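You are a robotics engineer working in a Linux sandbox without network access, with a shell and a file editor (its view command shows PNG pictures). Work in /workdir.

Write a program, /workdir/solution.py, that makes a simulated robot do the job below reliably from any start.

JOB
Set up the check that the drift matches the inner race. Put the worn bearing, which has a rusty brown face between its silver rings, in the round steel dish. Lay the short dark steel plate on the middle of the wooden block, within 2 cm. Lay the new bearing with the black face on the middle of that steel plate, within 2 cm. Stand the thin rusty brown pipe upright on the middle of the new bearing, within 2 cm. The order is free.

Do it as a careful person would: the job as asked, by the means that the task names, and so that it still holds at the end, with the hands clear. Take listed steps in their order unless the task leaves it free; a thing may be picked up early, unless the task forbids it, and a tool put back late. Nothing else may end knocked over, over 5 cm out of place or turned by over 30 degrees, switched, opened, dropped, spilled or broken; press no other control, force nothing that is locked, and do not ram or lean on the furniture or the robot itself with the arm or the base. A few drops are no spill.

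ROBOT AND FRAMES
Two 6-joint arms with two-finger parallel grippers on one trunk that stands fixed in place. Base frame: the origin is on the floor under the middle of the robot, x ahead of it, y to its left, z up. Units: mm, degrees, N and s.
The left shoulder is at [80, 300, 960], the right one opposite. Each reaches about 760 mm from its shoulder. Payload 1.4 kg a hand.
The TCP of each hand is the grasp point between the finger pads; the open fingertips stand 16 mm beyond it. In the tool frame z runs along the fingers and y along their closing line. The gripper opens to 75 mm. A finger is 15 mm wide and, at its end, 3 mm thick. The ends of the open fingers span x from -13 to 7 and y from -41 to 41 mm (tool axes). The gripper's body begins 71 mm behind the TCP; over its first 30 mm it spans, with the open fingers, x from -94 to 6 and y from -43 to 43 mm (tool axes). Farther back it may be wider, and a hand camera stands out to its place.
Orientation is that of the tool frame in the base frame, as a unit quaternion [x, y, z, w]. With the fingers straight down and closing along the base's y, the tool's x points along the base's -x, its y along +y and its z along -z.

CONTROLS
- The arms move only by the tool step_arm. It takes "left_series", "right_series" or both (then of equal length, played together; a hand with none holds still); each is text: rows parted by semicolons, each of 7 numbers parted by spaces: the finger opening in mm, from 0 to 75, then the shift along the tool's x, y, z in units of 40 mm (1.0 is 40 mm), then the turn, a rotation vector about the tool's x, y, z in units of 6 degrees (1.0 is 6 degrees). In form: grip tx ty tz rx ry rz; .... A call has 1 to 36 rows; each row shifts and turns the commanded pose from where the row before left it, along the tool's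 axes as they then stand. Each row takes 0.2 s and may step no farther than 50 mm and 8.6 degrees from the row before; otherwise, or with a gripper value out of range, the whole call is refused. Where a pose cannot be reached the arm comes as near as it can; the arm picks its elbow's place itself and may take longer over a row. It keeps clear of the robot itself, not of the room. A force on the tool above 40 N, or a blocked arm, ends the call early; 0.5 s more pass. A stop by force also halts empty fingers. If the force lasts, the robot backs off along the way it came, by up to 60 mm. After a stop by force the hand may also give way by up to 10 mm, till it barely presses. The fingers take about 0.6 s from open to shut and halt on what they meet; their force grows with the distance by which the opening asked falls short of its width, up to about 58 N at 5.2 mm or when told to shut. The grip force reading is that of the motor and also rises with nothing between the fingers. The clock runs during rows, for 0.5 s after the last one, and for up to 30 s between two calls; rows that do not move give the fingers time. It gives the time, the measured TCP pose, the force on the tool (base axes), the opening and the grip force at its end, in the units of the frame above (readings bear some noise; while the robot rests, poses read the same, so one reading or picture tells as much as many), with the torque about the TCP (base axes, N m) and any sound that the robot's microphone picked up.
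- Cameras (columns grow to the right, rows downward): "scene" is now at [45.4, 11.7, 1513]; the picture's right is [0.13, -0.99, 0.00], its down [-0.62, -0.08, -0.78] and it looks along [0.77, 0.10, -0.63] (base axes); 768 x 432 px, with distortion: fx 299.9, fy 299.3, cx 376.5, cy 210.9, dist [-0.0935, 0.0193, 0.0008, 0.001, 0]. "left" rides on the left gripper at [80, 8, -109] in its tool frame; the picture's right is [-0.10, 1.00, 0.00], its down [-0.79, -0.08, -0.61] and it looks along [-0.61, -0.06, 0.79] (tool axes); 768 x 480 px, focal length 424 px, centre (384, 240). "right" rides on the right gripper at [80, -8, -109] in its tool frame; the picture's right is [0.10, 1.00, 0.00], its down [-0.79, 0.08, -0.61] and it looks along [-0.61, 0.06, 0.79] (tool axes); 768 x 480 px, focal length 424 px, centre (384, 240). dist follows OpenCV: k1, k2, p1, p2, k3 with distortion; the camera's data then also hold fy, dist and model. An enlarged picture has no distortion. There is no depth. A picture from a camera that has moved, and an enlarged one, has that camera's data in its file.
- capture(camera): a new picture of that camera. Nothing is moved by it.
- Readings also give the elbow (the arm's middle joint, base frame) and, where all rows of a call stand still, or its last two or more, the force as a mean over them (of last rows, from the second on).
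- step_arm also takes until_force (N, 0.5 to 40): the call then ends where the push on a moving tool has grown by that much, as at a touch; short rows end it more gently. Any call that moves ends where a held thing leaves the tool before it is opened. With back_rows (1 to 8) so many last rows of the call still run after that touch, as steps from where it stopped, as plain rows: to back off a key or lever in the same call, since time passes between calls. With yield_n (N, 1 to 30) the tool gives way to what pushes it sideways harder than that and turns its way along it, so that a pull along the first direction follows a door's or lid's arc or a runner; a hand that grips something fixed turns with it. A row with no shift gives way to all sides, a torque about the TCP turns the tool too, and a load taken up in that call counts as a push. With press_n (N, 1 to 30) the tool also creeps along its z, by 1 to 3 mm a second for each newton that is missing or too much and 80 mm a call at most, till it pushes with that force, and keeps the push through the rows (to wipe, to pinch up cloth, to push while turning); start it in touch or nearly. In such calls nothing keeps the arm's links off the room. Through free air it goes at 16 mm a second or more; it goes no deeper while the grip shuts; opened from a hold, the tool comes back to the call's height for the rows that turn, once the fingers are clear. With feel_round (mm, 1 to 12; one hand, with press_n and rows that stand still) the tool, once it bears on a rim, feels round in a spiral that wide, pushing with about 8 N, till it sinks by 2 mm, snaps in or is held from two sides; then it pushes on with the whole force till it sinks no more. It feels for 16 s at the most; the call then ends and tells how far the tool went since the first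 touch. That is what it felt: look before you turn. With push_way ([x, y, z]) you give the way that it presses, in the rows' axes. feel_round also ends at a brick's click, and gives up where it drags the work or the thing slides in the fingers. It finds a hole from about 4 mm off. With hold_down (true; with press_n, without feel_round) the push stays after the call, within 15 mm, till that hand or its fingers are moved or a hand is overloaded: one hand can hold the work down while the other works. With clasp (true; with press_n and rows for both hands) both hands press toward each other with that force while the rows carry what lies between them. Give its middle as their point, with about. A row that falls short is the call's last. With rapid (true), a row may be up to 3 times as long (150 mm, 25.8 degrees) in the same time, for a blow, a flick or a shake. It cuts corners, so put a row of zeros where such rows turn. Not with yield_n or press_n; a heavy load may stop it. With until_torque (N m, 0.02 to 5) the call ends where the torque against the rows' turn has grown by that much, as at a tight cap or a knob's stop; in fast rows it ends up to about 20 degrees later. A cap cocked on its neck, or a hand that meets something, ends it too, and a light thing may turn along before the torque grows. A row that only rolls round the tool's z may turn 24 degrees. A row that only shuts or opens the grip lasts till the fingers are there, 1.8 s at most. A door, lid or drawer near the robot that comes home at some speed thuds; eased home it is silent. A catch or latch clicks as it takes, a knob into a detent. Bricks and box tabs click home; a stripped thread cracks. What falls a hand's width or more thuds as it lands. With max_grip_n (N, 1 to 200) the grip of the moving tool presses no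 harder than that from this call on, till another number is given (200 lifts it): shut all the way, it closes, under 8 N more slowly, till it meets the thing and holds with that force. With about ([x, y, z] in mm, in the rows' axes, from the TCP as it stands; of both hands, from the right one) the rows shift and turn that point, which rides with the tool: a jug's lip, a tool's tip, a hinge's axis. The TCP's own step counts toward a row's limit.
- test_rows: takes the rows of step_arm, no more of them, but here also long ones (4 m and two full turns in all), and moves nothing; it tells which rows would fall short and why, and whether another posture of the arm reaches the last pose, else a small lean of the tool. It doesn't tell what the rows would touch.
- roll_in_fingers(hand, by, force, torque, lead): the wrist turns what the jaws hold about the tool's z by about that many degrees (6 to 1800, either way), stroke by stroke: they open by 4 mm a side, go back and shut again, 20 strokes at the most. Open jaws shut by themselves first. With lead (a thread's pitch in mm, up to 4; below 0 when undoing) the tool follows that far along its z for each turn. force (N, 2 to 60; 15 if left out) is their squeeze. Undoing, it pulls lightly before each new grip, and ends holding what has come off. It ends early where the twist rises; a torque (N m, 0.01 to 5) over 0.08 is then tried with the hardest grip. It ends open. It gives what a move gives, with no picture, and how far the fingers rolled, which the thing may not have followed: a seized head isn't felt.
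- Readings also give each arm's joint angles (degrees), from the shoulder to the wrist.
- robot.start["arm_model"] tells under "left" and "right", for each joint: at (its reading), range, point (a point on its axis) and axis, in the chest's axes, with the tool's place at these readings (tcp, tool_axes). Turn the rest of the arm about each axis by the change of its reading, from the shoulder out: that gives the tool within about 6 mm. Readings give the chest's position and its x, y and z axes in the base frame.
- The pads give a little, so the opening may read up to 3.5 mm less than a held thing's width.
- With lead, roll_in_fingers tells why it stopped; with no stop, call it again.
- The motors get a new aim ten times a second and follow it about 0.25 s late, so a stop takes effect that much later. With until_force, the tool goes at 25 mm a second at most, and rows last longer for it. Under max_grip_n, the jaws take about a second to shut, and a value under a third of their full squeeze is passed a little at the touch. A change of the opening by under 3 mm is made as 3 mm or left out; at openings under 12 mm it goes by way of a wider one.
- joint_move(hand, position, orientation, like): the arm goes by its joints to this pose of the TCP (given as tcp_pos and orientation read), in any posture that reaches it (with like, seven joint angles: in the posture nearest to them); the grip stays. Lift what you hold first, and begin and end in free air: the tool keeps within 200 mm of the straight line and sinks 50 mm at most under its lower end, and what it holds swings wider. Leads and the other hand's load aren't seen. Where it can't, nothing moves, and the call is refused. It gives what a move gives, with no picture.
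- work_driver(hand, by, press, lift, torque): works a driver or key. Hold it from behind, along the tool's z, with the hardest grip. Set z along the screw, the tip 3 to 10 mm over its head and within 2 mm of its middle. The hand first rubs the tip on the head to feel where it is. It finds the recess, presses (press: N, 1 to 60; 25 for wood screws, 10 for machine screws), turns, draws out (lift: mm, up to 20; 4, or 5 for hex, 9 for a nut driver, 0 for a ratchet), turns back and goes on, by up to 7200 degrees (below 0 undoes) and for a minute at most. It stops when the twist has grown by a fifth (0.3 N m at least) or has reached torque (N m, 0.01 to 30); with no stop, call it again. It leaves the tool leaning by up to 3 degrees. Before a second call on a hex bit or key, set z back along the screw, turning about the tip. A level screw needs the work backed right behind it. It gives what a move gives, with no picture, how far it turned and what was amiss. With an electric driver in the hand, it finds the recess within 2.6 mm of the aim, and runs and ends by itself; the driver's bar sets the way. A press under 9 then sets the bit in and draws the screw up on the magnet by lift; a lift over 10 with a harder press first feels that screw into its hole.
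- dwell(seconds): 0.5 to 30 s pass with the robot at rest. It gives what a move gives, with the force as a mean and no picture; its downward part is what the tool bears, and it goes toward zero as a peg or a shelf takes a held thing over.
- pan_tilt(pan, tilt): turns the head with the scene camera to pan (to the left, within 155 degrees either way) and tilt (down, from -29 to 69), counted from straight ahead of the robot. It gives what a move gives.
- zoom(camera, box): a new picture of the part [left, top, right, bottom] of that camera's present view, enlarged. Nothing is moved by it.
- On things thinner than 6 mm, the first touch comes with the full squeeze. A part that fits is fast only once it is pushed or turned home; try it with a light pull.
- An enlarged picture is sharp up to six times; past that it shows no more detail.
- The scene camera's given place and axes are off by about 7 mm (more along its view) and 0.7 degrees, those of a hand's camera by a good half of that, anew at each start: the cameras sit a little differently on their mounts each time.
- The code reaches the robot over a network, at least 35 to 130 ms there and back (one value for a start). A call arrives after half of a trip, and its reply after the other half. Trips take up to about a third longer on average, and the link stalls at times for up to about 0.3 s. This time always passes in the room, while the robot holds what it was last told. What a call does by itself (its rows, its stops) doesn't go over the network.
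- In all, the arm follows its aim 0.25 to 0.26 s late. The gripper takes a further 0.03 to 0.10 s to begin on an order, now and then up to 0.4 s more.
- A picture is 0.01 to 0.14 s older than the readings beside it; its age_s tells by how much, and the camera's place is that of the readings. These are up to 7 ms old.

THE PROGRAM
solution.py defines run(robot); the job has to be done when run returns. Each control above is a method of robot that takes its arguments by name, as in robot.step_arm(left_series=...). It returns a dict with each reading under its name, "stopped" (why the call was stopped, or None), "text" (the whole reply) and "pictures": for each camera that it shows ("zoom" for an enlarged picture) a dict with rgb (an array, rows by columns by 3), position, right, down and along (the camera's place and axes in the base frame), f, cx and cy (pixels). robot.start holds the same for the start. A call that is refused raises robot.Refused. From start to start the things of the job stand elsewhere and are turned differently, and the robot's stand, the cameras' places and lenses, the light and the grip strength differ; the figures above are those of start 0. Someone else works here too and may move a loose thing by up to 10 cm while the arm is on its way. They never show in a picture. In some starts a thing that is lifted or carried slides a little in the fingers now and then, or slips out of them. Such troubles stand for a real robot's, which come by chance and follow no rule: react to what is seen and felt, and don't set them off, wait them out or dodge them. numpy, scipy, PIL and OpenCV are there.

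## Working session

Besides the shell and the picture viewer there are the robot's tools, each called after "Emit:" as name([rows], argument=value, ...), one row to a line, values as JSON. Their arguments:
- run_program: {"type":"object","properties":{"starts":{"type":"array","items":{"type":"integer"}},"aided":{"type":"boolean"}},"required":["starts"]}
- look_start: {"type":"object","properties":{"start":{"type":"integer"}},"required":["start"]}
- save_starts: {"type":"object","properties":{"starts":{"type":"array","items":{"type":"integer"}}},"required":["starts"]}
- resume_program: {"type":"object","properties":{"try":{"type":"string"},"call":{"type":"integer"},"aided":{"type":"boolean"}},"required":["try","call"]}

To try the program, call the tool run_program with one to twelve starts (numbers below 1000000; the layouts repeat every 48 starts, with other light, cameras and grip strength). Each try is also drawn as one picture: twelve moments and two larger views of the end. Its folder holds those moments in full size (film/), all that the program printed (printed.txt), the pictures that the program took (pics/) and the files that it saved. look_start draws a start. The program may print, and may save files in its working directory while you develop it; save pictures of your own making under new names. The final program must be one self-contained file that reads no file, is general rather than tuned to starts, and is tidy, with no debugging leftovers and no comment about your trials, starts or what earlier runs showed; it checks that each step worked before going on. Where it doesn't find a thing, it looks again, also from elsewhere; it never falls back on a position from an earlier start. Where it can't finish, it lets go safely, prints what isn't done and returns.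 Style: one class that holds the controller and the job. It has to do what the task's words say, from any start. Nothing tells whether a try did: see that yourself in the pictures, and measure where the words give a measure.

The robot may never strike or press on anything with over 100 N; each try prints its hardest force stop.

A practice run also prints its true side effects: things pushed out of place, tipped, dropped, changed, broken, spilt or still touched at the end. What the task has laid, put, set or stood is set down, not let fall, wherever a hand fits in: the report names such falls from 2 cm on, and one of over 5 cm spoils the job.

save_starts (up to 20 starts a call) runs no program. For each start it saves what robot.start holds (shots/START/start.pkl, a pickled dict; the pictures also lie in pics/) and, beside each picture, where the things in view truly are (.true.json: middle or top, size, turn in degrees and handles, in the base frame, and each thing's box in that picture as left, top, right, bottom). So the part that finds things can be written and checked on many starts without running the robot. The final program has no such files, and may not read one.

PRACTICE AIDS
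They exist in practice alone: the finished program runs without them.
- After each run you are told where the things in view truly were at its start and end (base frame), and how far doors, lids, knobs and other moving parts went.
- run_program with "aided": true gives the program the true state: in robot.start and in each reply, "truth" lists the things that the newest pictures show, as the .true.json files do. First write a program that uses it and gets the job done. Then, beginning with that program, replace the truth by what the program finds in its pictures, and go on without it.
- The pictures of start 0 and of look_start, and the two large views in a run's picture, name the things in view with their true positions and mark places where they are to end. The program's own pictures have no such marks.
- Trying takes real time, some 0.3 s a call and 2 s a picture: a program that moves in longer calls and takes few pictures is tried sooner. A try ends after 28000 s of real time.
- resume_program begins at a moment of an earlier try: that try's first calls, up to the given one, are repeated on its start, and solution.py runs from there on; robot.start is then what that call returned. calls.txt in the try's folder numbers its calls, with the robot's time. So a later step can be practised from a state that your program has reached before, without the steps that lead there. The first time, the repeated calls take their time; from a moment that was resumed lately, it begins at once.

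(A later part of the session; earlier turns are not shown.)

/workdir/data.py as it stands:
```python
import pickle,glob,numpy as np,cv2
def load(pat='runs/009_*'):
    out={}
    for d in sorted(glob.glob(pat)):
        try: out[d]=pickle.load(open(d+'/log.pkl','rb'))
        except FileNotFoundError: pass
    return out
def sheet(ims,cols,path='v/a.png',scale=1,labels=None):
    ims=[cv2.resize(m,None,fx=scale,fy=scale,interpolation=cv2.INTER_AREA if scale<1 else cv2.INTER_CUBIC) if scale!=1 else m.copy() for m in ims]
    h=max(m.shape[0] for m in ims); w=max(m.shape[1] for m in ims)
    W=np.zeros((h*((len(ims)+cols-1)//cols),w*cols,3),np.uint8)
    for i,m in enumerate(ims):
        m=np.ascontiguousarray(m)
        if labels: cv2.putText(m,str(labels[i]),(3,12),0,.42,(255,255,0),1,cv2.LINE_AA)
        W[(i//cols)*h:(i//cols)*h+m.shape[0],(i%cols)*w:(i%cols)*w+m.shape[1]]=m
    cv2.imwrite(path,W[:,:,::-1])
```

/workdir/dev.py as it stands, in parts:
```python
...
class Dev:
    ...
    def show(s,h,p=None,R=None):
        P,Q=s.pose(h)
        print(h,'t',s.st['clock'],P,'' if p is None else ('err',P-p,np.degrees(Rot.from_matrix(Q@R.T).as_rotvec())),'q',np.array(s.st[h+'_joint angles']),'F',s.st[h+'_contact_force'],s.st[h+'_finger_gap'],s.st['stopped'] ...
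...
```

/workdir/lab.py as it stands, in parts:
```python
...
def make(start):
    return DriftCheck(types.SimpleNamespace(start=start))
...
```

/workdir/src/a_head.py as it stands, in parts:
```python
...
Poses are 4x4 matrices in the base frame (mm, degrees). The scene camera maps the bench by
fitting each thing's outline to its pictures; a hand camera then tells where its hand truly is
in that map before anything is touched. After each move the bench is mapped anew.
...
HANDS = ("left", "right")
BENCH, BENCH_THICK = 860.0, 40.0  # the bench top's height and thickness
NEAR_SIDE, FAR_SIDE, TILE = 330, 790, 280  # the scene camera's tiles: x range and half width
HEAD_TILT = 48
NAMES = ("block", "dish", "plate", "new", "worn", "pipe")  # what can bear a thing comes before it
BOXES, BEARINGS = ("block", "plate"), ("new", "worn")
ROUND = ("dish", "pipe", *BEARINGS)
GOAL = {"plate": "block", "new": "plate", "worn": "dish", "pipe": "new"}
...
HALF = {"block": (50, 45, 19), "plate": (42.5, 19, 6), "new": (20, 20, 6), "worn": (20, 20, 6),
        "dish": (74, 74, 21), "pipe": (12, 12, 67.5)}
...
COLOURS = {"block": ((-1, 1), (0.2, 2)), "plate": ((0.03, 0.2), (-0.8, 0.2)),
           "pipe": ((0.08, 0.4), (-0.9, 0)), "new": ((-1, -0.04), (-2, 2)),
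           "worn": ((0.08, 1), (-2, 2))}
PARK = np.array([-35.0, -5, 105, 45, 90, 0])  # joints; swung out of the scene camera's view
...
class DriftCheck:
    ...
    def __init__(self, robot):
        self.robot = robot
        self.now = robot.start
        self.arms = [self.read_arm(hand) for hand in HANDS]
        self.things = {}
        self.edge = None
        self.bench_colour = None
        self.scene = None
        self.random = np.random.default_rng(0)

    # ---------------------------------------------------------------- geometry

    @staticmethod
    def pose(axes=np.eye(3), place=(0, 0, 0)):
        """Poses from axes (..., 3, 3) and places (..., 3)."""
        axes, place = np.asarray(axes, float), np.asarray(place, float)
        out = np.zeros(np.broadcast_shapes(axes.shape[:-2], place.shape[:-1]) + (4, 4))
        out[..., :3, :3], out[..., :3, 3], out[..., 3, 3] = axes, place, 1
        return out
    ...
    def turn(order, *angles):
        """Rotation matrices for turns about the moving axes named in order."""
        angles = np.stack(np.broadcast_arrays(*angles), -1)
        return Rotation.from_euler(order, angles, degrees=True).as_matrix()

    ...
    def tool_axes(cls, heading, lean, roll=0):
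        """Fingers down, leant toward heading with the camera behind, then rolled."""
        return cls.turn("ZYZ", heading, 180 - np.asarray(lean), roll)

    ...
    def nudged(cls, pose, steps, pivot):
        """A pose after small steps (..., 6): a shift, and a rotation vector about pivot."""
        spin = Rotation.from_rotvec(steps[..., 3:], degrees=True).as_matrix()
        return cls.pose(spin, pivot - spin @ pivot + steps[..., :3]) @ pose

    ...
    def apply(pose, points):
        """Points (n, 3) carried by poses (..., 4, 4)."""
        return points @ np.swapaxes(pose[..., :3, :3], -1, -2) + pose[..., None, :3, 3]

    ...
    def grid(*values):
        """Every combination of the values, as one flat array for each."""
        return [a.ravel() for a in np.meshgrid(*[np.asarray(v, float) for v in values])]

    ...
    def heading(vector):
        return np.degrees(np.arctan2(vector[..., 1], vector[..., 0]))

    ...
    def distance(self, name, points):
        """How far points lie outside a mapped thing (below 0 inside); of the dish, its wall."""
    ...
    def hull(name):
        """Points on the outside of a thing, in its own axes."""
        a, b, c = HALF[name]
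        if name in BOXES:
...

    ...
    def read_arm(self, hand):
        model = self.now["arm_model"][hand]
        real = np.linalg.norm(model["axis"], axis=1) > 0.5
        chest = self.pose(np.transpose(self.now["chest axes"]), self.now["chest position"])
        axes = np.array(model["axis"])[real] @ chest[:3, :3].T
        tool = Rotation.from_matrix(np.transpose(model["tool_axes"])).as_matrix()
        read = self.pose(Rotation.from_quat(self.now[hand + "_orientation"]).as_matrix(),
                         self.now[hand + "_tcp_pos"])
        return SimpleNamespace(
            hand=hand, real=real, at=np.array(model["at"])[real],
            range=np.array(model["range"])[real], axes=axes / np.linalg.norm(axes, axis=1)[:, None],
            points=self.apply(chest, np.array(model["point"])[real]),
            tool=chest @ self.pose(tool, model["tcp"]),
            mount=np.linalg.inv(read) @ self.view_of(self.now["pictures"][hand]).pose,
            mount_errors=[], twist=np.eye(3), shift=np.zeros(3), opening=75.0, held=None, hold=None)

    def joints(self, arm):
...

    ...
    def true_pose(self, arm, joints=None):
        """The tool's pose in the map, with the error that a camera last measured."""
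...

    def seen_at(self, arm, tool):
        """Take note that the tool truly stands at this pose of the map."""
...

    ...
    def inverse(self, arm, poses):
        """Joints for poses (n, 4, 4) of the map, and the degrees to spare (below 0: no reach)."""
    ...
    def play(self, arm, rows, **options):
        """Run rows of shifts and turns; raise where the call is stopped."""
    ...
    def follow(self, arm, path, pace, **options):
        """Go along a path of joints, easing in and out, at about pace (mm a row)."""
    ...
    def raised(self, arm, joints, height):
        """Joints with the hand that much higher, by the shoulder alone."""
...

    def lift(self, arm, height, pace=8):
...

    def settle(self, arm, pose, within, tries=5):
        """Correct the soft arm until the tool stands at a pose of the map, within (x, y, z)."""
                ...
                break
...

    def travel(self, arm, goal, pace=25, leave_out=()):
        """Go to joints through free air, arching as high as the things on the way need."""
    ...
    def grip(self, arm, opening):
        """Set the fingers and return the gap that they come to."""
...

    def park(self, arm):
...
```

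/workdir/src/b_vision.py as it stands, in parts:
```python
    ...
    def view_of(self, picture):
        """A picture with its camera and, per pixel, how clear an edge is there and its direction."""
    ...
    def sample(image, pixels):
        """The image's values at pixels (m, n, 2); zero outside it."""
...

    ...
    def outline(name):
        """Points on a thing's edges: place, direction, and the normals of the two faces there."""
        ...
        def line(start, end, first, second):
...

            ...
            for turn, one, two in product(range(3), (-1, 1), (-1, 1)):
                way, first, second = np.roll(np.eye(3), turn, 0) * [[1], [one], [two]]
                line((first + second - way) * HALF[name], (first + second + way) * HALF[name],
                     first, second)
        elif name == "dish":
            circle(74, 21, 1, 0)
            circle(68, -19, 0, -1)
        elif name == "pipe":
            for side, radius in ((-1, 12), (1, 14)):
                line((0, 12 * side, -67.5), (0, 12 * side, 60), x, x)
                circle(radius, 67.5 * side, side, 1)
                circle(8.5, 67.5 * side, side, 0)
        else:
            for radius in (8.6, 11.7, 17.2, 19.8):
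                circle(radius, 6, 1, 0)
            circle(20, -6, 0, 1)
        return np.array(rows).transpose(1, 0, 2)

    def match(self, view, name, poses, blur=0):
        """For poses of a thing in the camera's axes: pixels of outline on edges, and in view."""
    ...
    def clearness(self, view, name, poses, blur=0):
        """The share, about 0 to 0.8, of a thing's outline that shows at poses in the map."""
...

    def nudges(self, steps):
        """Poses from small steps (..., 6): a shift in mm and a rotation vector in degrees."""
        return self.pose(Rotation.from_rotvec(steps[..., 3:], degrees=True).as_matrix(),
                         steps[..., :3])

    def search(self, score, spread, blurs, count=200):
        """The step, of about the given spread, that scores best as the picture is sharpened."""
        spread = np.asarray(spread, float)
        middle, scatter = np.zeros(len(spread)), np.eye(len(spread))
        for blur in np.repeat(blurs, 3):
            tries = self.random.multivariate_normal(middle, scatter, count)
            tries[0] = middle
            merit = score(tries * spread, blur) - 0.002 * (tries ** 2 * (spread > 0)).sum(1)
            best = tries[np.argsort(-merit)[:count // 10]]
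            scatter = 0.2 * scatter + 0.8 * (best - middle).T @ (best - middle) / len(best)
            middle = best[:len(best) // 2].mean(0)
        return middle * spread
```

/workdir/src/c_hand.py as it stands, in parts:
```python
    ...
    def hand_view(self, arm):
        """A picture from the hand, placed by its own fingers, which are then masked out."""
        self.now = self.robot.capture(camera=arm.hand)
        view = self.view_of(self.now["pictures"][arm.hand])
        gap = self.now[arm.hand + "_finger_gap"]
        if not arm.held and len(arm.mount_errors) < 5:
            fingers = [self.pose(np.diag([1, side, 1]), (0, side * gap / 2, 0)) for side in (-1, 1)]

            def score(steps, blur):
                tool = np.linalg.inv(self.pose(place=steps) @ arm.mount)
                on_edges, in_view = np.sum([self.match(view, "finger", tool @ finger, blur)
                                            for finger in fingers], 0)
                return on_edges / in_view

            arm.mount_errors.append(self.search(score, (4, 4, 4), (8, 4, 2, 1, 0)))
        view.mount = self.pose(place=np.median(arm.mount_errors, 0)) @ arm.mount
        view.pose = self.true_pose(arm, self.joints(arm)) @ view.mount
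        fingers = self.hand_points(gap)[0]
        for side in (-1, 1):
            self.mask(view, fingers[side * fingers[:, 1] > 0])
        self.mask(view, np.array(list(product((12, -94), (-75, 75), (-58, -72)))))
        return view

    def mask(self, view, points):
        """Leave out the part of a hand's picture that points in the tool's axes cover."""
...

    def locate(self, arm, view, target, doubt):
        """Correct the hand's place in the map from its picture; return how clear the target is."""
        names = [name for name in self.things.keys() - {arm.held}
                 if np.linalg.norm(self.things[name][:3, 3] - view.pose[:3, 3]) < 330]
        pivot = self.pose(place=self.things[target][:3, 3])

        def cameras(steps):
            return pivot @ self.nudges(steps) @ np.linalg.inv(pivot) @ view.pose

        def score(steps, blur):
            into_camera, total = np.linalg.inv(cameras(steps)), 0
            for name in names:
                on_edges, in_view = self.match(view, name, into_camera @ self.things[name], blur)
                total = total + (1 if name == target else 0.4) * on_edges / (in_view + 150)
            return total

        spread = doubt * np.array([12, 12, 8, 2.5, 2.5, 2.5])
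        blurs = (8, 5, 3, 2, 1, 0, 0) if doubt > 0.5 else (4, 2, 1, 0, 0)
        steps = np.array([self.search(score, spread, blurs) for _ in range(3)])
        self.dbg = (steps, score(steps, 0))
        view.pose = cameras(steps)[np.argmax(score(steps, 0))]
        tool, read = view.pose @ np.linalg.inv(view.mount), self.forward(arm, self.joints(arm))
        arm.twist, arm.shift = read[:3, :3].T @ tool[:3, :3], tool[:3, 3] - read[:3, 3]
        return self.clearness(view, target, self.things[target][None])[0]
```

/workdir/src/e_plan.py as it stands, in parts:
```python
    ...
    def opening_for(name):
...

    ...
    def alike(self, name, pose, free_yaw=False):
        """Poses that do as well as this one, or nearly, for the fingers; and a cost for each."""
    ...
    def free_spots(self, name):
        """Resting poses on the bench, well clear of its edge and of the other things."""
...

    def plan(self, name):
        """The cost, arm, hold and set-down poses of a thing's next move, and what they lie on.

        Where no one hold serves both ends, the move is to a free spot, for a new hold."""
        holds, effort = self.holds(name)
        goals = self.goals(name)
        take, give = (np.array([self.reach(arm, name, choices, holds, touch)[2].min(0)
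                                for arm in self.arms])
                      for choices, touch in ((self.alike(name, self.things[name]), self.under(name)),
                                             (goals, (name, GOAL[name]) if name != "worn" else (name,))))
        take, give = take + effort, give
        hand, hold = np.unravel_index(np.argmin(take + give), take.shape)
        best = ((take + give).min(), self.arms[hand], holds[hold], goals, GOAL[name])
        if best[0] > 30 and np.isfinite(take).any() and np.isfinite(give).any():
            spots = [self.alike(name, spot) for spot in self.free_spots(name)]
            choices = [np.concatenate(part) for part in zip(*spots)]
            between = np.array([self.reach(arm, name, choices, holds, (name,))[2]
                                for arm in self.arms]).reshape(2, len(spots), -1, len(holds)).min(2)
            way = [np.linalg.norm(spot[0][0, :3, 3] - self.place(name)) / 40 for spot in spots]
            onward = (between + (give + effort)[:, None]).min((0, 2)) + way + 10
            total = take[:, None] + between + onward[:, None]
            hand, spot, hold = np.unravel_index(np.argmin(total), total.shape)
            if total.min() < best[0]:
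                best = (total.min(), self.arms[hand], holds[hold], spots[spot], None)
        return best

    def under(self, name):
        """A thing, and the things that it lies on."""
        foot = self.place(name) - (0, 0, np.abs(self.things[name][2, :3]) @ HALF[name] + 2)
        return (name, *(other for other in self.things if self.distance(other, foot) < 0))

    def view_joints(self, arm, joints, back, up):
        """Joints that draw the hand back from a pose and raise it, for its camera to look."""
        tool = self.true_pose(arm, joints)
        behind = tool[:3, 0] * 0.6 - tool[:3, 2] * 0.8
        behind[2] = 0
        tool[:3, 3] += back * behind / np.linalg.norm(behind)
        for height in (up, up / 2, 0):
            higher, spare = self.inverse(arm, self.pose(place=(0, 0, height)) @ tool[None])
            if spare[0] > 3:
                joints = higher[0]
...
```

```bash
cd /workdir && python3 - <<'E'
s=open('src/b_vision.py').read()
a=s.index("    def nudges(self"); b=s.index("    def search(self")
s=s[:a]+s[b:]
s=s.replace("""            for side, radius in ((-1, 12), (1, 14)):
                line((0, 12 * side, -67.5), (0, 12 * side, 60), x, x)
""","""            for side, radius in ((-1, 12), (1, 14)):
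                line((0, 12 * side, -67.5), (0, 12 * side, 60), x, x)
                line((0, 12.3 * side, 61), (0, 14 * side, 66.5), x, x)
""")
open('src/b_vision.py','w').write(s)
s=open('src/a_head.py').read()
s=s.replace("        self.scene = None\n","        self.scene = None\n        self.scene_error = np.eye(4)\n")
open('src/a_head.py','w').write(s)
E
cat > src/d_scene.py <<'E'

    # ---------------------------------------------------------------- the scene camera

    def aim_head(self, pan):
        self.robot.pan_tilt(pan=pan, tilt=HEAD_TILT)
        self.now = self.robot.capture(camera="scene")
        self.scene = self.now["pictures"]["scene"]

    def scene_view(self, middle, half):
        """An enlarged picture of the box with that middle and those half sizes."""
        camera = self.scene
        corners = middle + np.array(list(product((-1, 1), repeat=3))) * half - camera["position"]
        lens = np.array([[camera["f"], 0, camera["cx"]], [0, camera["fy"], camera["cy"]], [0, 0, 1]])
        local = corners @ np.transpose([camera["right"], camera["down"], camera["along"]])
        pixels = cv2.projectPoints(local, np.zeros(3), np.zeros(3), lens,
                                   np.array(camera["dist"], float))[0][:, 0]
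        pixels = np.clip(pixels, 0, camera["rgb"].shape[1::-1])
        box = [*np.floor(pixels.min(0)), *np.ceil(pixels.max(0))]
        self.now = self.robot.zoom(camera="scene", box=[int(side) for side in box])
        view = self.view_of(self.now["pictures"]["zoom"])
        view.pose = view.pose @ self.scene_error
        view.middle, view.bench = middle[1], self.bench_colour
        return view

    def resting(self, name, x, y, yaw, upright=False, floor=None):
        """Poses of a thing at rest there, on the bench or on the things that can bear it."""
        x, y, yaw = np.broadcast_arrays(x, y, yaw)
        if floor is None:
            floor = np.full(x.shape, BENCH)
            for other in NAMES[:NAMES.index(name)]:
                if other in self.things and {name, other} != set(BEARINGS):
                    level = self.place(other)[2]
                    points = np.stack([x, y, np.full(x.shape, level)], -1)
                    if other == "dish":
                        over = np.linalg.norm(points - self.place(other), axis=-1) < 70
                    else:
                        over = self.distance(other, points) < 0
                    top = BENCH + 2 if other == "dish" else level + HALF[other][2]
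                    floor = np.where(over, np.maximum(floor, top), floor)
        lying = name == "pipe" and not upright
        height = np.broadcast_to(floor + HALF[name][0 if lying else 2], x.shape)
        return self.pose(self.turn("ZY", yaw, 90 * lying), np.stack([x, y, height], -1))

    def at_rest(self, name, pose):
        """The resting pose that a thing comes to from about this one."""
        upright = name != "pipe" or abs(pose[2, 2]) > 0.7
        return self.resting(name, *pose[:2, 3], self.heading(pose[:3, 0 if upright else 2]), upright)

    def colour(self, view, name, poses):
        """How red and how bright a thing's face is at these poses, beside the bench."""
        if name in BOXES:
            face = np.array(list(product((-0.7, -0.25, 0.25, 0.7), (-0.6, 0.6), (1,)))) * HALF[name]
        elif name == "pipe":
            face = np.outer(np.linspace(-55, 55, 13), (0, 0, 1))
        else:
            face = np.array([(14.5 * np.cos(t), 14.5 * np.sin(t), 6) for t in np.arange(24) / 3.82])
        pixels = self.pixels(view, self.apply(np.linalg.inv(view.pose) @ poses, face))
        red, green, _ = np.log((self.sample(view.rgb, pixels) + 5) / view.bench).T
        return np.median(red - green, 0), np.median(green, 0)

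    def merit(self, view, name, poses, blur):
        """How well poses of a thing fit a picture: by its outline and by its colour."""
        merit = self.clearness(view, name, poses, blur)
        if name in COLOURS:
            for value, (low, high) in zip(self.colour(view, name, poses), COLOURS[name]):
                merit = merit - np.clip(3 * np.maximum(low - value, value - high), 0, 0.3)
        return merit

    def refine(self, view, name, pose, doubt=5):
        """The merit of the best pose near a resting one (0 where others are in its way), and it."""
        long = name in BOXES or pose[2, 2] < 0.5
        step = self.search(
            lambda steps, blur: self.merit(view, name, self.nudged(pose, steps, pose[:3, 3]), blur),
            (doubt, doubt, 0, 0, 0, doubt * long), (3, 1.5, 0), 100)
        pose = self.nudged(pose, step, pose[:3, 3])
        sight = view.pose[:3, 3] - pose[:3, 3]
        sight = np.outer(np.arange(25, 90, 5), sight / np.linalg.norm(sight)) + pose[:3, 3]
        body = np.vstack([self.apply(pose, self.hull(name)), pose[:3, 3]])
        for other in self.things.keys() - {name}:
            hidden = other == "block" and self.distance(other, sight).min() < -3
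            if hidden or self.distance(other, body).min() < -4:
                return 0, pose
        return self.merit(view, name, pose[None], 0)[0], pose

    def hunt(self, view, name):
        """The likeliest poses of a thing in a picture of the bench, each with its merit."""
        yaws = {"block": range(0, 180, 15), "plate": range(0, 180, 12), "pipe": range(0, 180, 9)}
        step = 4 if name in BEARINGS else 7
        x, y = self.grid(np.arange(self.edge + 8, min(FAR_SIDE, self.edge + 330), step),
                         view.middle + np.arange(-TILE + 20, TILE - 20, step))
        sets = [self.resting(name, x, y, yaw) for yaw in yaws.get(name, (0,))]
        if name == "pipe":
            sets.append(self.resting(name, x, y, 0, upright=True))
        merits = np.concatenate([self.merit(view, name, poses, 3) for poses in sets])
        poses, found = np.concatenate(sets), []
        for _ in range(5):
            best = poses[np.argmax(merits)]
            merits[np.linalg.norm(poses[:, :3, 3] - best[:3, 3], axis=1) < 18] = -1
            found.append(self.refine(view, name, best))
        return found

    def find_edge(self, tiles):
        """Find where the bench begins, and its colour."""
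        places = np.arange(NEAR_SIDE, FAR_SIDE - 150, 1.0)
        merit = sum(self.clearness(view, "bench", self.pose(place=np.outer(places, (1, 0, 0))
                                                            + (0, view.middle, BENCH)), 1)
                    for view in tiles)
        self.edge = places[np.argmax(merit)]
        self.bench_colour = np.mean([self.bench_in(view) for view in tiles], 0)
        for view in tiles:
            view.bench = self.bench_colour

    def bench_in(self, view):
        """The bench's colour in a picture."""
        points = np.transpose(self.grid(self.edge + np.arange(20, 220, 10),
                                        view.middle + np.arange(-240, 240, 10), [BENCH]))
        pixels = self.pixels(view, self.apply(np.linalg.inv(view.pose), points))[None]
        return np.median(self.sample(view.rgb, pixels)[self.sample(view.seen, pixels) > 0.9], 0) + 5

    def level_scene(self, tiles):
        """Correct the scene camera's height and tilt by the sizes at which the things show."""
        eye = tiles[0].pose[:3, 3]

        def score(steps, blur):
            change, total = self.nudged(np.eye(4), steps, eye), 0
            for name, pose in self.things.items():
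                ray = change[:, :3, :3] @ (pose[:3, 3] - eye)
                origin = eye + steps[:, :3]
                place = origin + ray * (pose[2, 3] - origin[:, 2:]) / ray[:, 2:]
                poses = np.linalg.inv(change) @ self.pose(pose[:3, :3], place)
                total = total + sum(self.match(view, name, np.linalg.inv(view.pose) @ poses, blur)[0]
                                    for view in tiles)
            return total / 2000

        step = self.search(score, (0, 0, 7, 0.5, 0.5, 0), (1, 0, 0))
        error = np.linalg.inv(tiles[0].pose) @ self.nudged(tiles[0].pose, step, eye)
        self.scene_error = self.scene_error @ error
        self.dbg = step
E
cat > sv.py <<'E'
from lab import *
import lab
D=load(); ims=[]
def surv(J,tiles):
    J.things={}; J.find_edge(tiles); out=[]
    for n in NAMES:
        F=sorted([f for v in tiles for f in J.hunt(v,n)],key=lambda f:-f[0]); J.things[n]=F[0][1]
        oth=[f for f in F if np.linalg.norm(f[1][:2,3]-F[0][1][:2,3])>25]
        out.append('%s %.2f/%.2f'%(n,F[0][0],oth[0][0]))
    return ' '.join(out)
for d,(log,T,st) in D.items():
    J=make(pickle.load(open('shots/%s/start.pkl'%d.split('start')[1],'rb')))
    tiles=[J.view_of(l['pic']) for l in log if l['tag']=='over']
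    for m,v in zip((-190,250),tiles): v.middle=m
    for it in range(2):
        r=surv(J,tiles)
        E=np.array([J.place(n)-T[n][:3,3] for n in NAMES])[:,:2]; X=np.array([T[n][:2,3] for n in NAMES]); X-=X.mean(0)
        A=np.linalg.lstsq(X,E-E.mean(0),rcond=None)[0]
        print(d[-7:],r,'mean',E.mean(0),'A%',A.ravel()*100)
        J.scene_error=np.eye(4); J.level_scene(tiles); print('   step',J.dbg[2],np.round(J.dbg[3:5]*10))
        for v in tiles: v.pose=v.pose@J.scene_error
E
python3 sv.py
```

```text
start18 block 0.50/0.30 dish 0.54/0.23 plate 0.66/0.27 new 0.71/0.38 worn 0.58/0.19 pipe 0.39/0.27 mean [-13.7  10. ] A% [-2.1 -1.7  0.3 -1.3]
   step 10.054317711206329 [-1.  5.]
start18 block 0.57/0.33 dish 0.56/0.24 plate 0.69/0.26 new 0.72/0.31 worn 0.60/0.19 pipe 0.39/0.33 mean [-15.7   9.3] A% [-1.4 -1.7  0.4 -0.4]
   step 7.063533129444077 [-2.  3.]
_start2 block 0.58/0.25 dish 0.49/0.24 plate 0.64/0.27 new 0.68/0.39 worn 0.53/0.25 pipe 0.40/0.33 mean [ 4.8 -0.9] A% [-1.4 -1.1  1.1 -1.2]
   step 5.07039618904037 [-4.  1.]
_start2 block 0.64/0.24 dish 0.50/0.24 plate 0.65/0.27 new 0.69/0.33 worn 0.57/0.25 pipe 0.40/0.31 mean [ 7.8 -5.6] A% [ 0.2 -0.6  0.3 -0.6]
   step 1.7710072581683116 [-2.  1.]
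start26 block 0.65/0.29 dish 0.49/0.25 plate 0.73/0.29 new 0.66/0.44 worn 0.59/0.22 pipe 0.41/0.29 mean [5.4 5.1] A% [ 2.1 -1.3  0.2 -0.1]
   step 1.94046981003287 [0. 2.]
start26 block 0.65/0.29 dish 0.49/0.25 plate 0.73/0.29 new 0.66/0.44 worn 0.59/0.22 pipe 0.41/0.30 mean [2.4 5.3] A% [ 1.4 -1.1  0.3 -0.2]
   step 0.7234633961230669 [0. 0.]
start30 block 0.58/0.33 dish 0.54/0.25 plate 0.65/0.28 new 0.71/0.33 worn 0.60/0.21 pipe 0.41/0.32 mean [-9.5 -3.9] A% [-1.1  0.1 -1.4 -1.2]
   step 6.3189880339141125 [-3.  3.]
start30 block 0.63/0.31 dish 0.54/0.26 plate 0.66/0.27 new 0.71/0.37 worn 0.61/0.21 pipe 0.40/0.32 mean [-9.9 -7. ] A% [-1.1  0.4 -1.5 -0.6]
   step 4.597993737661838 [-4.  1.]
start39 block 0.63/0.33 dish 0.51/0.31 plate 0.59/0.27 new 0.68/0.44 worn 0.61/0.25 pipe 0.40/0.31 mean [-20.5 -13.5] A% [-0.8 -1.  -0.1 -0.4]
   step -5.68143931618511 [-2. -4.]
start39 block 0.63/0.32 dish 0.54/0.31 plate 0.58/0.27 new 0.68/0.44 worn 0.60/0.25 pipe 0.40/0.30 mean [-18.1 -15. ] A% [-0.3 -1.1  0.4 -0.6]
   step -2.353842117357925 [-0. -2.]
_start6 block 0.66/0.35 dish 0.41/0.28 plate 0.58/0.26 new 0.67/0.42 worn 0.63/0.22 pipe 0.47/0.22 mean [18.4 -5.3] A% [ 3.1  0.4 -0.8  0.9]
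   step 5.465619543340567 [2. 5.]
_start6 block 0.67/0.35 dish 0.43/0.27 plate 0.58/0.26 new 0.67/0.41 worn 0.63/0.21 pipe 0.47/0.24 mean [12.9 -3.1] A% [1.4 0.5 0.1 0.8]
   step 2.4254880982576443 [-3.  2.]
```

```bash
cd /workdir && python3 - <<'E'
s=open('src/d_scene.py').read()
s=s[:s.index("\n    def level_scene")]
s=s.replace("        view.pose = view.pose @ self.scene_error\n","")
open('src/d_scene.py','w').write(s)
s=open('src/a_head.py').read()
s=s.replace("        self.scene_error = np.eye(4)\n","")
open('src/a_head.py','w').write(s)
s=open('src/c_hand.py').read()
s=s[:s.index("    def locate(")]
s=s.replace("self.true_pose(arm, self.joints(arm))","self.true_pose(arm)")
s+='''    def locate(self, arm, view, target, doubt):
        """Correct the hand's place in the map from its picture; return how clear the target is.

        All things near by are fitted together; the map may be stretched a little about the target."""
        names = [name for name in self.things.keys() - {arm.held}
                 if np.linalg.norm(self.place(name) - view.pose[:3, 3]) < 350 or name == target]
        pivot = self.place(target)

        def score(steps, blur):
            into_camera, total = np.linalg.inv(self.nudged(view.pose, steps[:, :6], pivot)), 0
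            for name in names:
                stretch = self.pose(place=steps[:, 6:] * (self.place(name) - pivot))
                on_edges, in_view = self.match(view, name, into_camera @ stretch @ self.things[name],
                                               blur)
                total = total + (1 if name == target else 0.4) * on_edges / (in_view + 150)
            return total

        spread = (*(doubt * np.array([12, 12, 8, 2.5, 2.5, 2.5])), 0.015, 0.012, 0)
        blurs = (8, 5, 3, 2, 1, 0, 0) if doubt > 0.5 else (4, 2, 1, 0, 0)
        steps = np.array([self.search(score, spread, blurs, 250) for _ in range(3)])
        self.dbg = (steps, score(steps, 0))
        view.pose = self.nudged(view.pose, steps[np.argmax(score(steps, 0)), :6], pivot)
        self.seen_at(arm, view.pose @ np.linalg.inv(view.mount))
        return self.clearness(view, target, self.things[target][None])[0]
'''
open('src/c_hand.py','w').write(s)
E
cat > loc2.py <<'E'
from lab import *
D=load(); R={(r[0],r[2]):r for r in pickle.load(open('loc.pkl','rb'))}; A={}
for d,(log,T,st) in D.items():
    J=make(pickle.load(open('shots/%s/start.pkl'%d.split('start')[1],'rb')))
    tiles=[J.view_of(l['pic']) for l in log if l['tag']=='over']
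    for m,v in zip((-190,250),tiles): v.middle=m
    J.find_edge(tiles)
    for n in NAMES: J.things[n]=max([f for v in tiles for f in J.hunt(v,n)],key=lambda f:f[0])[1]
    v=J.view_of([l for l in log if l['tag']=='z_pipe'][0]['pic']); v.bench=J.bench_colour
    P=J.things['pipe']; F=[J.refine(v,'pipe',J.resting('pipe',P[0,3],P[1,3],J.heading(P[:3,2])+k),3) for k in (0,180)]
    print(d[-7:],[('%.3f'%f[0],int(J.heading(f[1][:3,2]))) for f in F]); J.things['pipe']=max(F,key=lambda f:f[0])[1]
    for l in log:
        if l['tag'][:3] not in('far','nea'): continue
        a=J.arms[HANDS.index(l['cam'])]; n=l['tag'].split('_')[1]
        J.robot.capture=lambda camera: {**l['st'],'pictures':{camera:l['pic']}}
        far=l['tag'][0]=='f'
        if far: a.twist=np.eye(3); a.shift=np.zeros(3)
        v=J.hand_view(a); c=J.locate(a,v,n,1.3 if far else .3)
        r=R[d,l['tag']]
        e=(a.shift-(J.place(n)-T[n][:3,3]))-r[5]; tw=Rotation.from_matrix(r[4].T@a.twist).as_rotvec(degrees=True)
        A.setdefault(l['tag'],[]).append(np.r_[e,tw])
        if np.abs(e).max()>3 or np.abs(tw).max()>1.5: print('  ',l['tag'],'%.2f'%c,e,tw,J.dbg[1]*100)
for k,v in A.items(): print(k,np.mean(v,0),np.std(v,0))
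E
time python3 loc2.py
```

```text
start18 [('0.446', 5), ('0.586', -174)]
   far_dish 0.60 [-2.3  0.2  8.3] [-0.2  5.   1.3] [72.8 72.  71.8]
_start2 [('0.463', 4), ('0.574', -175)]
   far_worn 0.72 [-3.2  1.3  1.8] [ 0.  -0.2  0.3] [139.3 139.3 139.3]
   far_dish 0.56 [-0.7 -1.2  2.3] [-0.1  1.7 -0.5] [79.1 78.9 77.1]
start26 [('0.463', 5), ('0.590', -174)]
   far_dish 0.59 [ 1.  -2.1  1.8] [-0.4  3.3 -2.2] [69.8 69.6 69.7]
start30 [('0.475', 5), ('0.595', -174)]
   far_worn 0.74 [-3.5  0.1  1. ] [-0.7 -0.7 -0.9] [142.6 142.6 142.5]
start39 [('0.436', 4), ('0.618', -175)]
_start6 [('0.451', 4), ('0.521', -175)]
   near_pipe 0.47 [-1.3  0.   3.3] [0.  1.1 0.3] [62.3 62.4 62.3]
   far_worn 0.63 [-3.5  0.3  1.5] [ 0.1 -0.   0.6] [110.  109.9 110. ]
   near_worn 0.62 [-4.4  0.   1.4] [-0.  -0.2  0.5] [101.4 101.4 101.5]
   far_dish 0.57 [-3.9 -1.6  2.5] [-1.2 -1.3 -0.8] [92.3 91.2 92.2]
far_pipe [-0.1 -0.5  0.1 -0.3 -0.  -0.1] [0.4 0.4 1.  0.3 0.3 0.3]
near_pipe [-0.4 -0.2  1.1 -0.2  0.3 -0.1] [0.5 0.4 1.2 0.3 0.4 0.4]
far_plate [-0.5 -0.4  0.9  0.2  0.2  0.1] [0.7 0.8 0.7 0.2 0.2 0.3]
near_plate [-0.2 -0.3  0.3  0.1 -0.   0.1] [0.3 0.4 0.2 0.3 0.2 0.3]
far_block [-0.7 -0.2  0.7  0.   0.   0. ] [0.2 0.5 0.5 0.2 0.1 0.4]
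near_block [ 0.1 -0.4  0.5 -0.3  0.3 -0. ] [0.6 0.3 0.4 0.2 0.4 0.3]
far_new [-0.4  0.6  0.4  0.4 -0.1 -0. ] [0.7 0.6 0.7 0.3 0.2 0.3]
near_new [-0.8  0.3  0.5  0.1 -0.2  0. ] [0.6 0.7 0.5 0.3 0.2 0.4]
far_worn [-2.5  0.6  1.1 -0.1 -0.2 -0. ] [1.4 0.4 0.8 0.4 0.3 0.5]
near_worn [-1.9  0.3  0.7  0.  -0.2  0.1] [1.3 0.3 0.5 0.4 0.3 0.4]
far_dish [-1.1 -1.1  2.5 -0.4  1.8 -0.7] [1.8 0.8 2.8 0.4 2.  1.1]
real	1m3.185s
user	1m23.910s
sys	0m0.531s
```

```bash
cd /workdir && python3 - <<'E'
s=open('src/d_scene.py').read()
a=s.index("    def refine("); b=s.index("    def hunt(")
s=s[:a]+'''    def refine(self, view, name, pose, doubt=5):
        """The resting pose near this one whose outline fits a picture best."""
        def score(steps, blur):
            return self.clearness(view, name, self.nudged(pose, steps, pose[:3, 3]), blur)

        long = name in BOXES or pose[2, 2] < 0.5
        step = self.search(score, (doubt, doubt, 0, 0, 0, doubt * long), (3, 1.5, 0), 100)
        return self.nudged(pose, step, pose[:3, 3])

    def judge(self, view, name, pose):
        """The merit of a refined pose (0 where mapped things are in its way), and that pose."""
        pose = self.refine(view, name, pose)
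        sight = view.pose[:3, 3] - pose[:3, 3]
        sight = np.outer(np.arange(25, 90, 5), sight / np.linalg.norm(sight)) + pose[:3, 3]
        body = np.vstack([self.apply(pose, self.hull(name)), pose[:3, 3]])
        for other in self.things.keys() - {name}:
            hidden = other == "block" and self.distance(other, sight).min() < -3
            if hidden or self.distance(other, body).min() < -4:
                return 0, pose
        return self.merit(view, name, pose[None], 0)[0], pose

'''+s[b:]
s=s.replace("found.append(self.refine(view, name, best))","found.append(self.judge(view, name, best))")
s+='''
    def find(self, views, name, last):
        """Put a thing on the map if these pictures show it; last is where it was seen before."""
        found = [pair for view in views for pair in self.hunt(view, name)]
        if last is not None:
            again = [self.judge(view, name, self.at_rest(name, last)) for view in views]
            found += [(merit + 0.04, pose) for merit, pose in again]
        merit, pose = max(found, key=lambda pair: pair[0])
        pose = self.at_rest(name, pose)
        if name == "pipe":
            close = self.scene_view(pose[:3, 3], np.abs(pose[:3, 2]) * 55 + 35)
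            ends = [pose] if pose[2, 2] > 0.5 else [pose, pose @ self.pose(self.turn("X", 180))]
            merit, pose = max((self.judge(close, name, end) for end in ends), key=lambda pair: pair[0])
        self.note("found", name, merit, pose)
        if merit > FOUND:
            self.things[name] = self.at_rest(name, pose)

    def survey(self):
        """Map the bench anew; look from elsewhere for what the scene camera doesn't show."""
        for arm in self.arms:
            self.park(arm)
        before, self.things = self.things, {}
        tiles = [self.scene_view(np.array([(NEAR_SIDE + FAR_SIDE) / 2, y, BENCH]),
                                 ((FAR_SIDE - NEAR_SIDE) / 2, TILE, 0)) for y in (-200, 240)]
        if self.edge is None:
            self.find_edge(tiles)
        for name in NAMES:
            self.find(tiles, name, before.get(name))
        self.note("survey", tiles)
'''
open('src/d_scene.py','w').write(s)
s=open('src/a_head.py').read()
s=s.replace("\nPARK =","FOUND, CLEAR = 0.33, 0.35  # the least share of its outline at which a thing counts as seen\n\nPARK =")
s=s.replace("    # ---------------------------------------------------------------- geometry","    def note(self, *what):\n        pass\n\n    # ---------------------------------------------------------------- geometry")
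open('src/a_head.py','w').write(s)
s=open('src/c_hand.py').read()
s=s.replace("        self.dbg = (steps, score(steps, 0))\n","")
s=s.replace("""        return self.clearness(view, target, self.things[target][None])[0]
""","""        self.things[target] = self.refine(view, target, self.things[target], 2)
        clear = self.clearness(view, target, self.things[target][None])[0]
        self.note("located", arm, view, target, clear)
        return clear

    def see_hold(self, arm, view):
        \"\"\"Check that the hand still holds its thing, measure how, and mask it in the picture.\"\"\"
        self.check_grip(arm)
        into_camera, middle = np.linalg.inv(view.mount), arm.hold[:3, 3]

        def score(steps, blur):
            on_edges, in_view = self.match(view, arm.held,
                                           into_camera @ self.nudged(arm.hold, steps, middle), blur)
            return on_edges / (in_view + 100)

        steps = np.array([self.search(score, (4, 1, 3, 1.5, 5, 1.5), (5, 3, 1.5, 0, 0))
                          for _ in range(3)])
        clear = score(steps, 0)
        self.note("hold", arm, view, steps[np.argmax(clear)], clear.max())
        if clear.max() > 0.25:
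            arm.hold = self.nudged(arm.hold, steps[np.argmax(clear)], middle)
        self.mask(view, self.apply(arm.hold, self.hull(arm.held) * 1.05))
""")
open('src/c_hand.py','w').write(s)
s=open('src/e_plan.py').read()
a=s.index("    def plan("); b=s.index("    def under(")
s=s[:a]+'''    def plan(self, name):
        """A thing's next move: its cost, the arm, the hold, where to and onto what.

        Where no one hold serves both ends, the move is to a free spot, for a new hold."""
        holds, effort = self.holds(name)

        def costs(choices, leave_out):
            return np.array([self.reach(arm, name, choices, holds, leave_out)[2] for arm in self.arms])

        goals = self.goals(name)
        take = costs(self.alike(name, self.things[name]), self.under(name)).min(1) + effort
        give = costs(goals, self.may_touch(name, GOAL[name])).min(1)
        hand, hold = np.unravel_index(np.argmin(take + give), take.shape)
        move = SimpleNamespace(name=name, cost=(take + give).min(), arm=self.arms[hand],
                               hold=holds[hold], goals=goals, onto=GOAL[name])
        if move.cost > 30 and np.isfinite(take).any() and np.isfinite(give).any():
            spots = self.free_spots(name)
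            choices = [self.alike(name, spot) for spot in spots]
            between = costs([np.concatenate(part) for part in zip(*choices)], (name,))
            between = between.reshape(len(self.arms), len(spots), -1, len(holds)).min(2)
            onward = (between + (give + effort)[:, None]).min((0, 2))
            detour = 10 + np.linalg.norm(spots[:, :3, 3] - self.place(name), axis=1) / 40
            total = take[:, None] + between + (onward + detour)[:, None]
            hand, spot, hold = np.unravel_index(np.argmin(total), total.shape)
            if total.min() < move.cost:
                move = SimpleNamespace(name=name, cost=total.min(), arm=self.arms[hand],
                                       hold=holds[hold], goals=choices[spot], onto=None)
        return move

    def choose(self, arm, name, choices, hold, leave_out):
        """The tool's pose and the joints for the best of a thing's poses, with this hold."""
        tools, joints, cost = self.reach(arm, name, choices, hold[None], leave_out, margin=0.5)
        cost = cost[:, 0] + np.abs(joints - self.joints(arm)).sum(1) / 100
        if not np.isfinite(cost).any():
            raise RuntimeError(f"the {arm.hand} hand has no way to go on with the {name}")
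        return tools[np.argmin(cost)], joints[np.argmin(cost)]

    @staticmethod
    def may_touch(name, onto):
        """What the fingers may come close to as they set a thing down."""
        return (name,) if onto in (None, "dish") else (name, onto)

'''+s[b:]
open('src/e_plan.py','w').write(s)
E
cat > src/f_job.py <<'E'

    # ---------------------------------------------------------------- the job

    def check_grip(self, arm):
        gap = self.now[arm.hand + "_finger_gap"]
        if not -5 < gap - 2 * HALF[arm.held][1] < 3:
            raise RuntimeError(f"the {arm.held} isn't in the fingers (gap {gap:.0f} mm)")

    def sight(self, arm, target, doubt):
        """Look from the hand: check its hold, and find the hand's place beside the target."""
        view = self.hand_view(arm)
        if arm.held:
            self.see_hold(arm, view)
        if target and self.locate(arm, view, target, doubt) < CLEAR:
            raise RuntimeError(f"the {target} isn't where it was")

    def look_out(self, arm):
        """Hold a hand high before the block, and find that hand's place in the map."""
        toward = self.place("block") - arm.points[0]
        heading, reach = self.heading(toward), np.linalg.norm(toward[:2])
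        place = arm.points[0] + toward * min(reach - 90, 520) / reach
        place[2] = BENCH + 130
        joints, _ = self.inverse(arm, self.pose(self.tool_axes([heading], 25), place))
        self.travel(arm, joints[0])
        self.sight(arm, "block", 1.3)

    def hover(self, arm, joints, height):
        above = self.raised(arm, joints, height)
        self.settle(arm, self.true_pose(arm, above), (1.5, 1.5, 4), 4)

    def pick(self, arm, name, hold):
        """Take a thing up with this hold."""
        def choose():
            return self.choose(arm, name, self.alike(name, self.things[name]), hold, self.under(name))

        arm.opening = self.opening_for(name)
        self.travel(arm, self.view_joints(arm, choose()[1], 45, 65))
        self.sight(arm, name, 0.8)
        self.travel(arm, self.raised(arm, choose()[1], 40), 12)
        self.hover(arm, choose()[1], 32)
        self.sight(arm, name, 0.3)
        tool, joints = choose()
        self.hover(arm, joints, 24)
        self.lift(arm, 0.8 * (tool - self.true_pose(arm))[2, 3], 5)
        self.settle(arm, tool, (2, 2, 1.5))
        self.note("closing", arm, tool)
        self.grip(arm, 0)
        arm.held, arm.hold = name, hold.copy()
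        arm.hold[2, 3] += (np.linalg.inv(self.true_pose(arm)) @ self.things[name] - hold)[2, 3]
        arm.hold[0, 3] += (np.linalg.inv(self.true_pose(arm)) @ self.things[name] - hold)[0, 3]
        self.check_grip(arm)
        self.lift(arm, 35)
        self.sight(arm, None, 0)

    def touch_down(self, arm):
        """Lower the hand until what it holds is borne."""
        for _ in range(4):
            down = -self.true_pose(arm)[2, :3]
            height = self.true_pose(arm)[2, 3]
            self.play(arm, np.zeros((8, 6)), press_n=3, push_way=[float(v) for v in down])
            self.note("touch", arm)
            if height - self.true_pose(arm)[2, 3] < 1.5:
                return
        raise RuntimeError(f"the {arm.held} met nothing to bear it")

    def let_go(self, arm):
        """Open the fingers and take the hand away."""
        name = arm.held
        self.things[name] = self.at_rest(name, self.true_pose(arm) @ arm.hold)
        self.grip(arm, self.opening_for(name))
        arm.held = None
        self.note("released", arm, name)
        if name == "pipe" and self.things[name][2, 2] > 0.5:
            self.grip(arm, 75)
            back = self.true_pose(arm) @ self.pose(place=np.outer(np.linspace(0, -70, 8), (0, 0, 1)))
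            self.follow(arm, self.inverse(arm, back)[0], 7)
        self.lift(arm, 45)

    def put(self, arm, goals, onto):
        """Set the held thing down at one of the goals."""
        name = arm.held

        def choose():
            return self.choose(arm, name, self.goals(name) if onto else goals, arm.hold,
                               self.may_touch(name, onto))

        standing = name == "pipe" and onto
        if onto and not standing:
            self.travel(arm, self.view_joints(arm, choose()[1], 55, 50))
            self.sight(arm, onto, 0.8)
        self.travel(arm, self.raised(arm, choose()[1], 35), 15)
        self.hover(arm, choose()[1], 25)
        if standing:
            self.see_pipe(arm, 1)
            self.hover(arm, choose()[1], 15)
            self.see_pipe(arm, 0.5)
        else:
            self.sight(arm, None, 0)
        tool, joints = choose()
        self.hover(arm, joints, 10)
        self.note("hover", arm, tool)
        self.touch_down(arm)
        if standing:
            self.see_pipe(arm, 0.5)
        self.check_grip(arm)
        self.let_go(arm)

    def see_pipe(self, arm, doubt):
        """Find the hand's place in the map from how the scene camera sees the pipe in it."""
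        self.check_grip(arm)
        pipe = self.true_pose(arm) @ arm.hold
        view = self.scene_view(pipe[:3, 3] - (0, 0, 20), (35, 35, 100))
        eye, middle = view.pose[:3, 3], pipe[:3, 3]

        def score(steps, blur):
            poses = self.nudged(pipe, steps[:, :6], middle)
            poses[:, :3, 3] += steps[:, 6:] * (poses[:, :3, 3] - eye)
            return self.clearness(view, "pipe", poses, blur)

        spread = (*(doubt * np.array([8, 8, 0, 3, 3, 0])), 0.01)
        steps = np.array([self.search(score, spread, (8, 4, 2, 1, 0, 0)) for _ in range(3)])
        clear = score(steps, 0)
        pipe = self.nudged(pipe, steps[np.argmax(clear), :6], middle)
        self.note("pipe", arm, view, pipe, steps[np.argmax(clear)], clear)
        if clear.max() > 0.2:
            self.seen_at(arm, pipe @ np.linalg.inv(arm.hold))

    def off_middle(self, name):
        """How far a thing lies from the middle of what it is to lie on (inf: not on it)."""
        if name not in self.things or GOAL[name] not in self.things:
            return np.inf
        if abs(self.goals(name)[0][0, 2, 3] - self.place(name)[2]) > 1:
            return np.inf
        return np.linalg.norm((self.place(name) - self.place(GOAL[name]))[:2])

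    def undone(self):
        return [name for name in GOAL if self.off_middle(name) > (45 if name == "worn" else 13)]

    def recover(self):
        """Set down what a hand still holds, and raise the hands."""
        for arm in self.arms:
            if arm.held and self.now[arm.hand + "_finger_gap"] > 10:
                self.touch_down(arm)
                self.let_go(arm)
            elif np.abs(self.joints(arm) - PARK).max() > 8:
                arm.held = None
                self.grip(arm, 55)
                self.lift(arm, 45)

    def run(self):
        for arm in self.arms:
            self.lift(arm, 50, 15)
            self.park(arm)
        self.aim_head(0)
        self.survey()
        for arm in self.arms:
            self.look_out(arm)
            self.park(arm)
        for _ in range(10):
            undone = self.undone()
            ready = [name for name in undone if GOAL[name] not in undone and name in self.things]
            moves = [self.plan(name) for name in ready if name != "pipe" or len(ready) == 1]
            move = min(moves, key=lambda move: move.cost, default=None)
            if move is None or not np.isfinite(move.cost):
                break
            self.note("move", move)
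            try:
                self.pick(move.arm, move.name, move.hold)
                self.put(move.arm, move.goals, move.onto)
            except RuntimeError as trouble:
                print(trouble)
                self.recover()
            self.survey()
        print("not done:", self.undone())
E
cat > src/z_dev.py <<'E'


import pickle, time, traceback
np.set_printoptions(precision=1, suppress=True, linewidth=200)
TN={'worn bearing':'worn','new bearing':'new','short press plate':'plate','hardwood block':'block','steel drift pipe':'pipe','steel parts dish':'dish'}
def draw(J,im,view,name,P,col=(0,255,0)):
    eye=-P[:3,3]@P[:3,:3]
    if name in ROUND:
        sp=J.turn('Z',J.heading(eye)); P=P@J.pose(sp); eye=eye@sp
    pl,w,*ns=J.outline(name); f=np.maximum(*[eye@n.T-(pl*n).sum(1) for n in ns])>0
    for a,b in zip(J.pixels(view,J.apply(P,pl-.15*w))[f],J.pixels(view,J.apply(P,pl+.15*w))[f]):
        if np.abs(a).max()<3000 and np.abs(b).max()<3000: cv2.line(im,tuple(np.int32(a*16)),tuple(np.int32(b*16)),col,1,cv2.LINE_AA,4)
class Spy:
    def __init__(s,robot): s.r=robot; s.start=robot.start; s.Refused=robot.Refused; s.n=0; s.truth={}
    def __getattr__(s,k):
        def f(**kw):
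            s.n+=1; r=getattr(s.r,k)(**kw)
            for a in r.get('truth') or []:
                if a['name'] in TN and 'centre' in a: s.truth[TN[a['name']]]=(s.n,np.array(a['centre']),a['yaw'],a['tilt'])
            return r
        return f
class Dev(DriftCheck):
    def __init__(s,robot):
        s.f=open('log.txt','w'); s.k=0; s.recs=[]; super().__init__(Spy(robot))
    def log(s,*a): print('%3d %5.1f'%(s.robot.n,s.now['clock']),*a,file=s.f,flush=True)
    def tr(s,n):
        t=s.robot.truth.get(n)
        return '' if t is None or s.robot.n-t[0]>1 else 'TRUE %s y%.0f t%.1f'%t[1:]
    def save(s,view,tag,extra=(),skip=None):
        im=(view.rgb*(.7+.3*view.seen[...,None])).astype(np.uint8)
        for n,P in s.things.items():
            if n!=skip: draw(s,im,view,n,np.linalg.inv(view.pose)@P)
        for n,P in extra: draw(s,im,view,n,P,(0,255,255))
        s.k+=1; cv2.imwrite('d%03d_%s.jpg'%(s.robot.n,tag),im[:,:,::-1])
    def note(s,what,*a):
        rv=lambda R: Rotation.from_matrix(R).as_rotvec(degrees=True)
        if what=='found': s.fm=getattr(s,'fm',{}); s.fm[a[0]]=a[1]
        elif what=='survey':
            s.log('survey edge',s.edge,' '.join('%s %.2f %s'%(n,s.fm[n],s.place(n).round().astype(int) if n in s.things else 'MISSING') for n in NAMES))
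            for i,v in enumerate(a[0]): s.save(v,'survey%d'%i)
        elif what=='located':
            arm,view,t,c=a; s.log('  located',t,'%.2f'%c,'tw',rv(arm.twist),'sh',arm.shift,'q',s.joints(arm).round().astype(int))
            s.save(view,'loc_'+t,[(arm.held,np.linalg.inv(view.mount)@arm.hold)] if arm.held else (),arm.held)
        elif what=='hold':
            arm,view,st,c=a; H=s.nudged(arm.hold,st,arm.hold[:3,3]); s.log('  hold',arm.held,'%.2f'%c,'step',st,'at',H[:3,3],'gap',s.now[arm.hand+'_finger_gap'],s.tr(arm.held))
            s.save(view,'hold_'+arm.held,[(arm.held,np.linalg.inv(view.mount)@H)],arm.held)
        elif what in('closing','hover'):
            arm,tool=a; P=s.true_pose(arm); s.log(' ',what,'err',(P-tool)[:3,3],rv(P[:3,:3]@tool[:3,:3].T),'F',s.now[arm.hand+'_contact_force'],'q',s.joints(arm).round().astype(int))
        elif what in('touch','released'):
            arm=a[0]; P=s.true_pose(arm)@arm.hold; s.log(' ',what,'thing',P[:3,3],'z',P[:3,2]*57.3,'F',s.now[arm.hand+'_contact_force'])
        elif what=='pipe':
            arm,view,P,st,c=a; s.log('  pipe',c*100,'step',st[:6],'%.3f'%st[6],'off',P[:3,3]-67.5*P[:3,2]-s.place('new')-(0,0,6),'tilt',P[:2,2]*57.3,'q',s.joints(arm).round().astype(int),s.tr('pipe'))
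            s.save(view,'pipe',[('pipe',np.linalg.inv(view.pose)@P)],'pipe')
        elif what=='move':
            m=a[0]; s.log('MOVE',m.name,m.arm.hand,'%.0f'%m.cost,'onto',m.onto,m.goals[0][0,:3,3])
        else: s.log(what,*a)
def run(robot):
    J=Dev(robot); t=time.time()
    import builtins
    global print
    print=lambda *a,**k: builtins.print(*a,**k) if k else (builtins.print(*a),J.log('PRINT',*a))
    try: J.run()
    except Exception: J.log(traceback.format_exc()); builtins.print(traceback.format_exc()[-600:])
    J.log('end real %.0f'%(time.time()-t))
E
cat > mk.sh <<'E'
cd /workdir && cat src/[a-f]_*.py src/z_dev.py > solution.py && python3 -m pyflakes solution.py 2>/dev/null; python3 -c "import solution"
E
sh mk.sh
```

```text
(no output)
```

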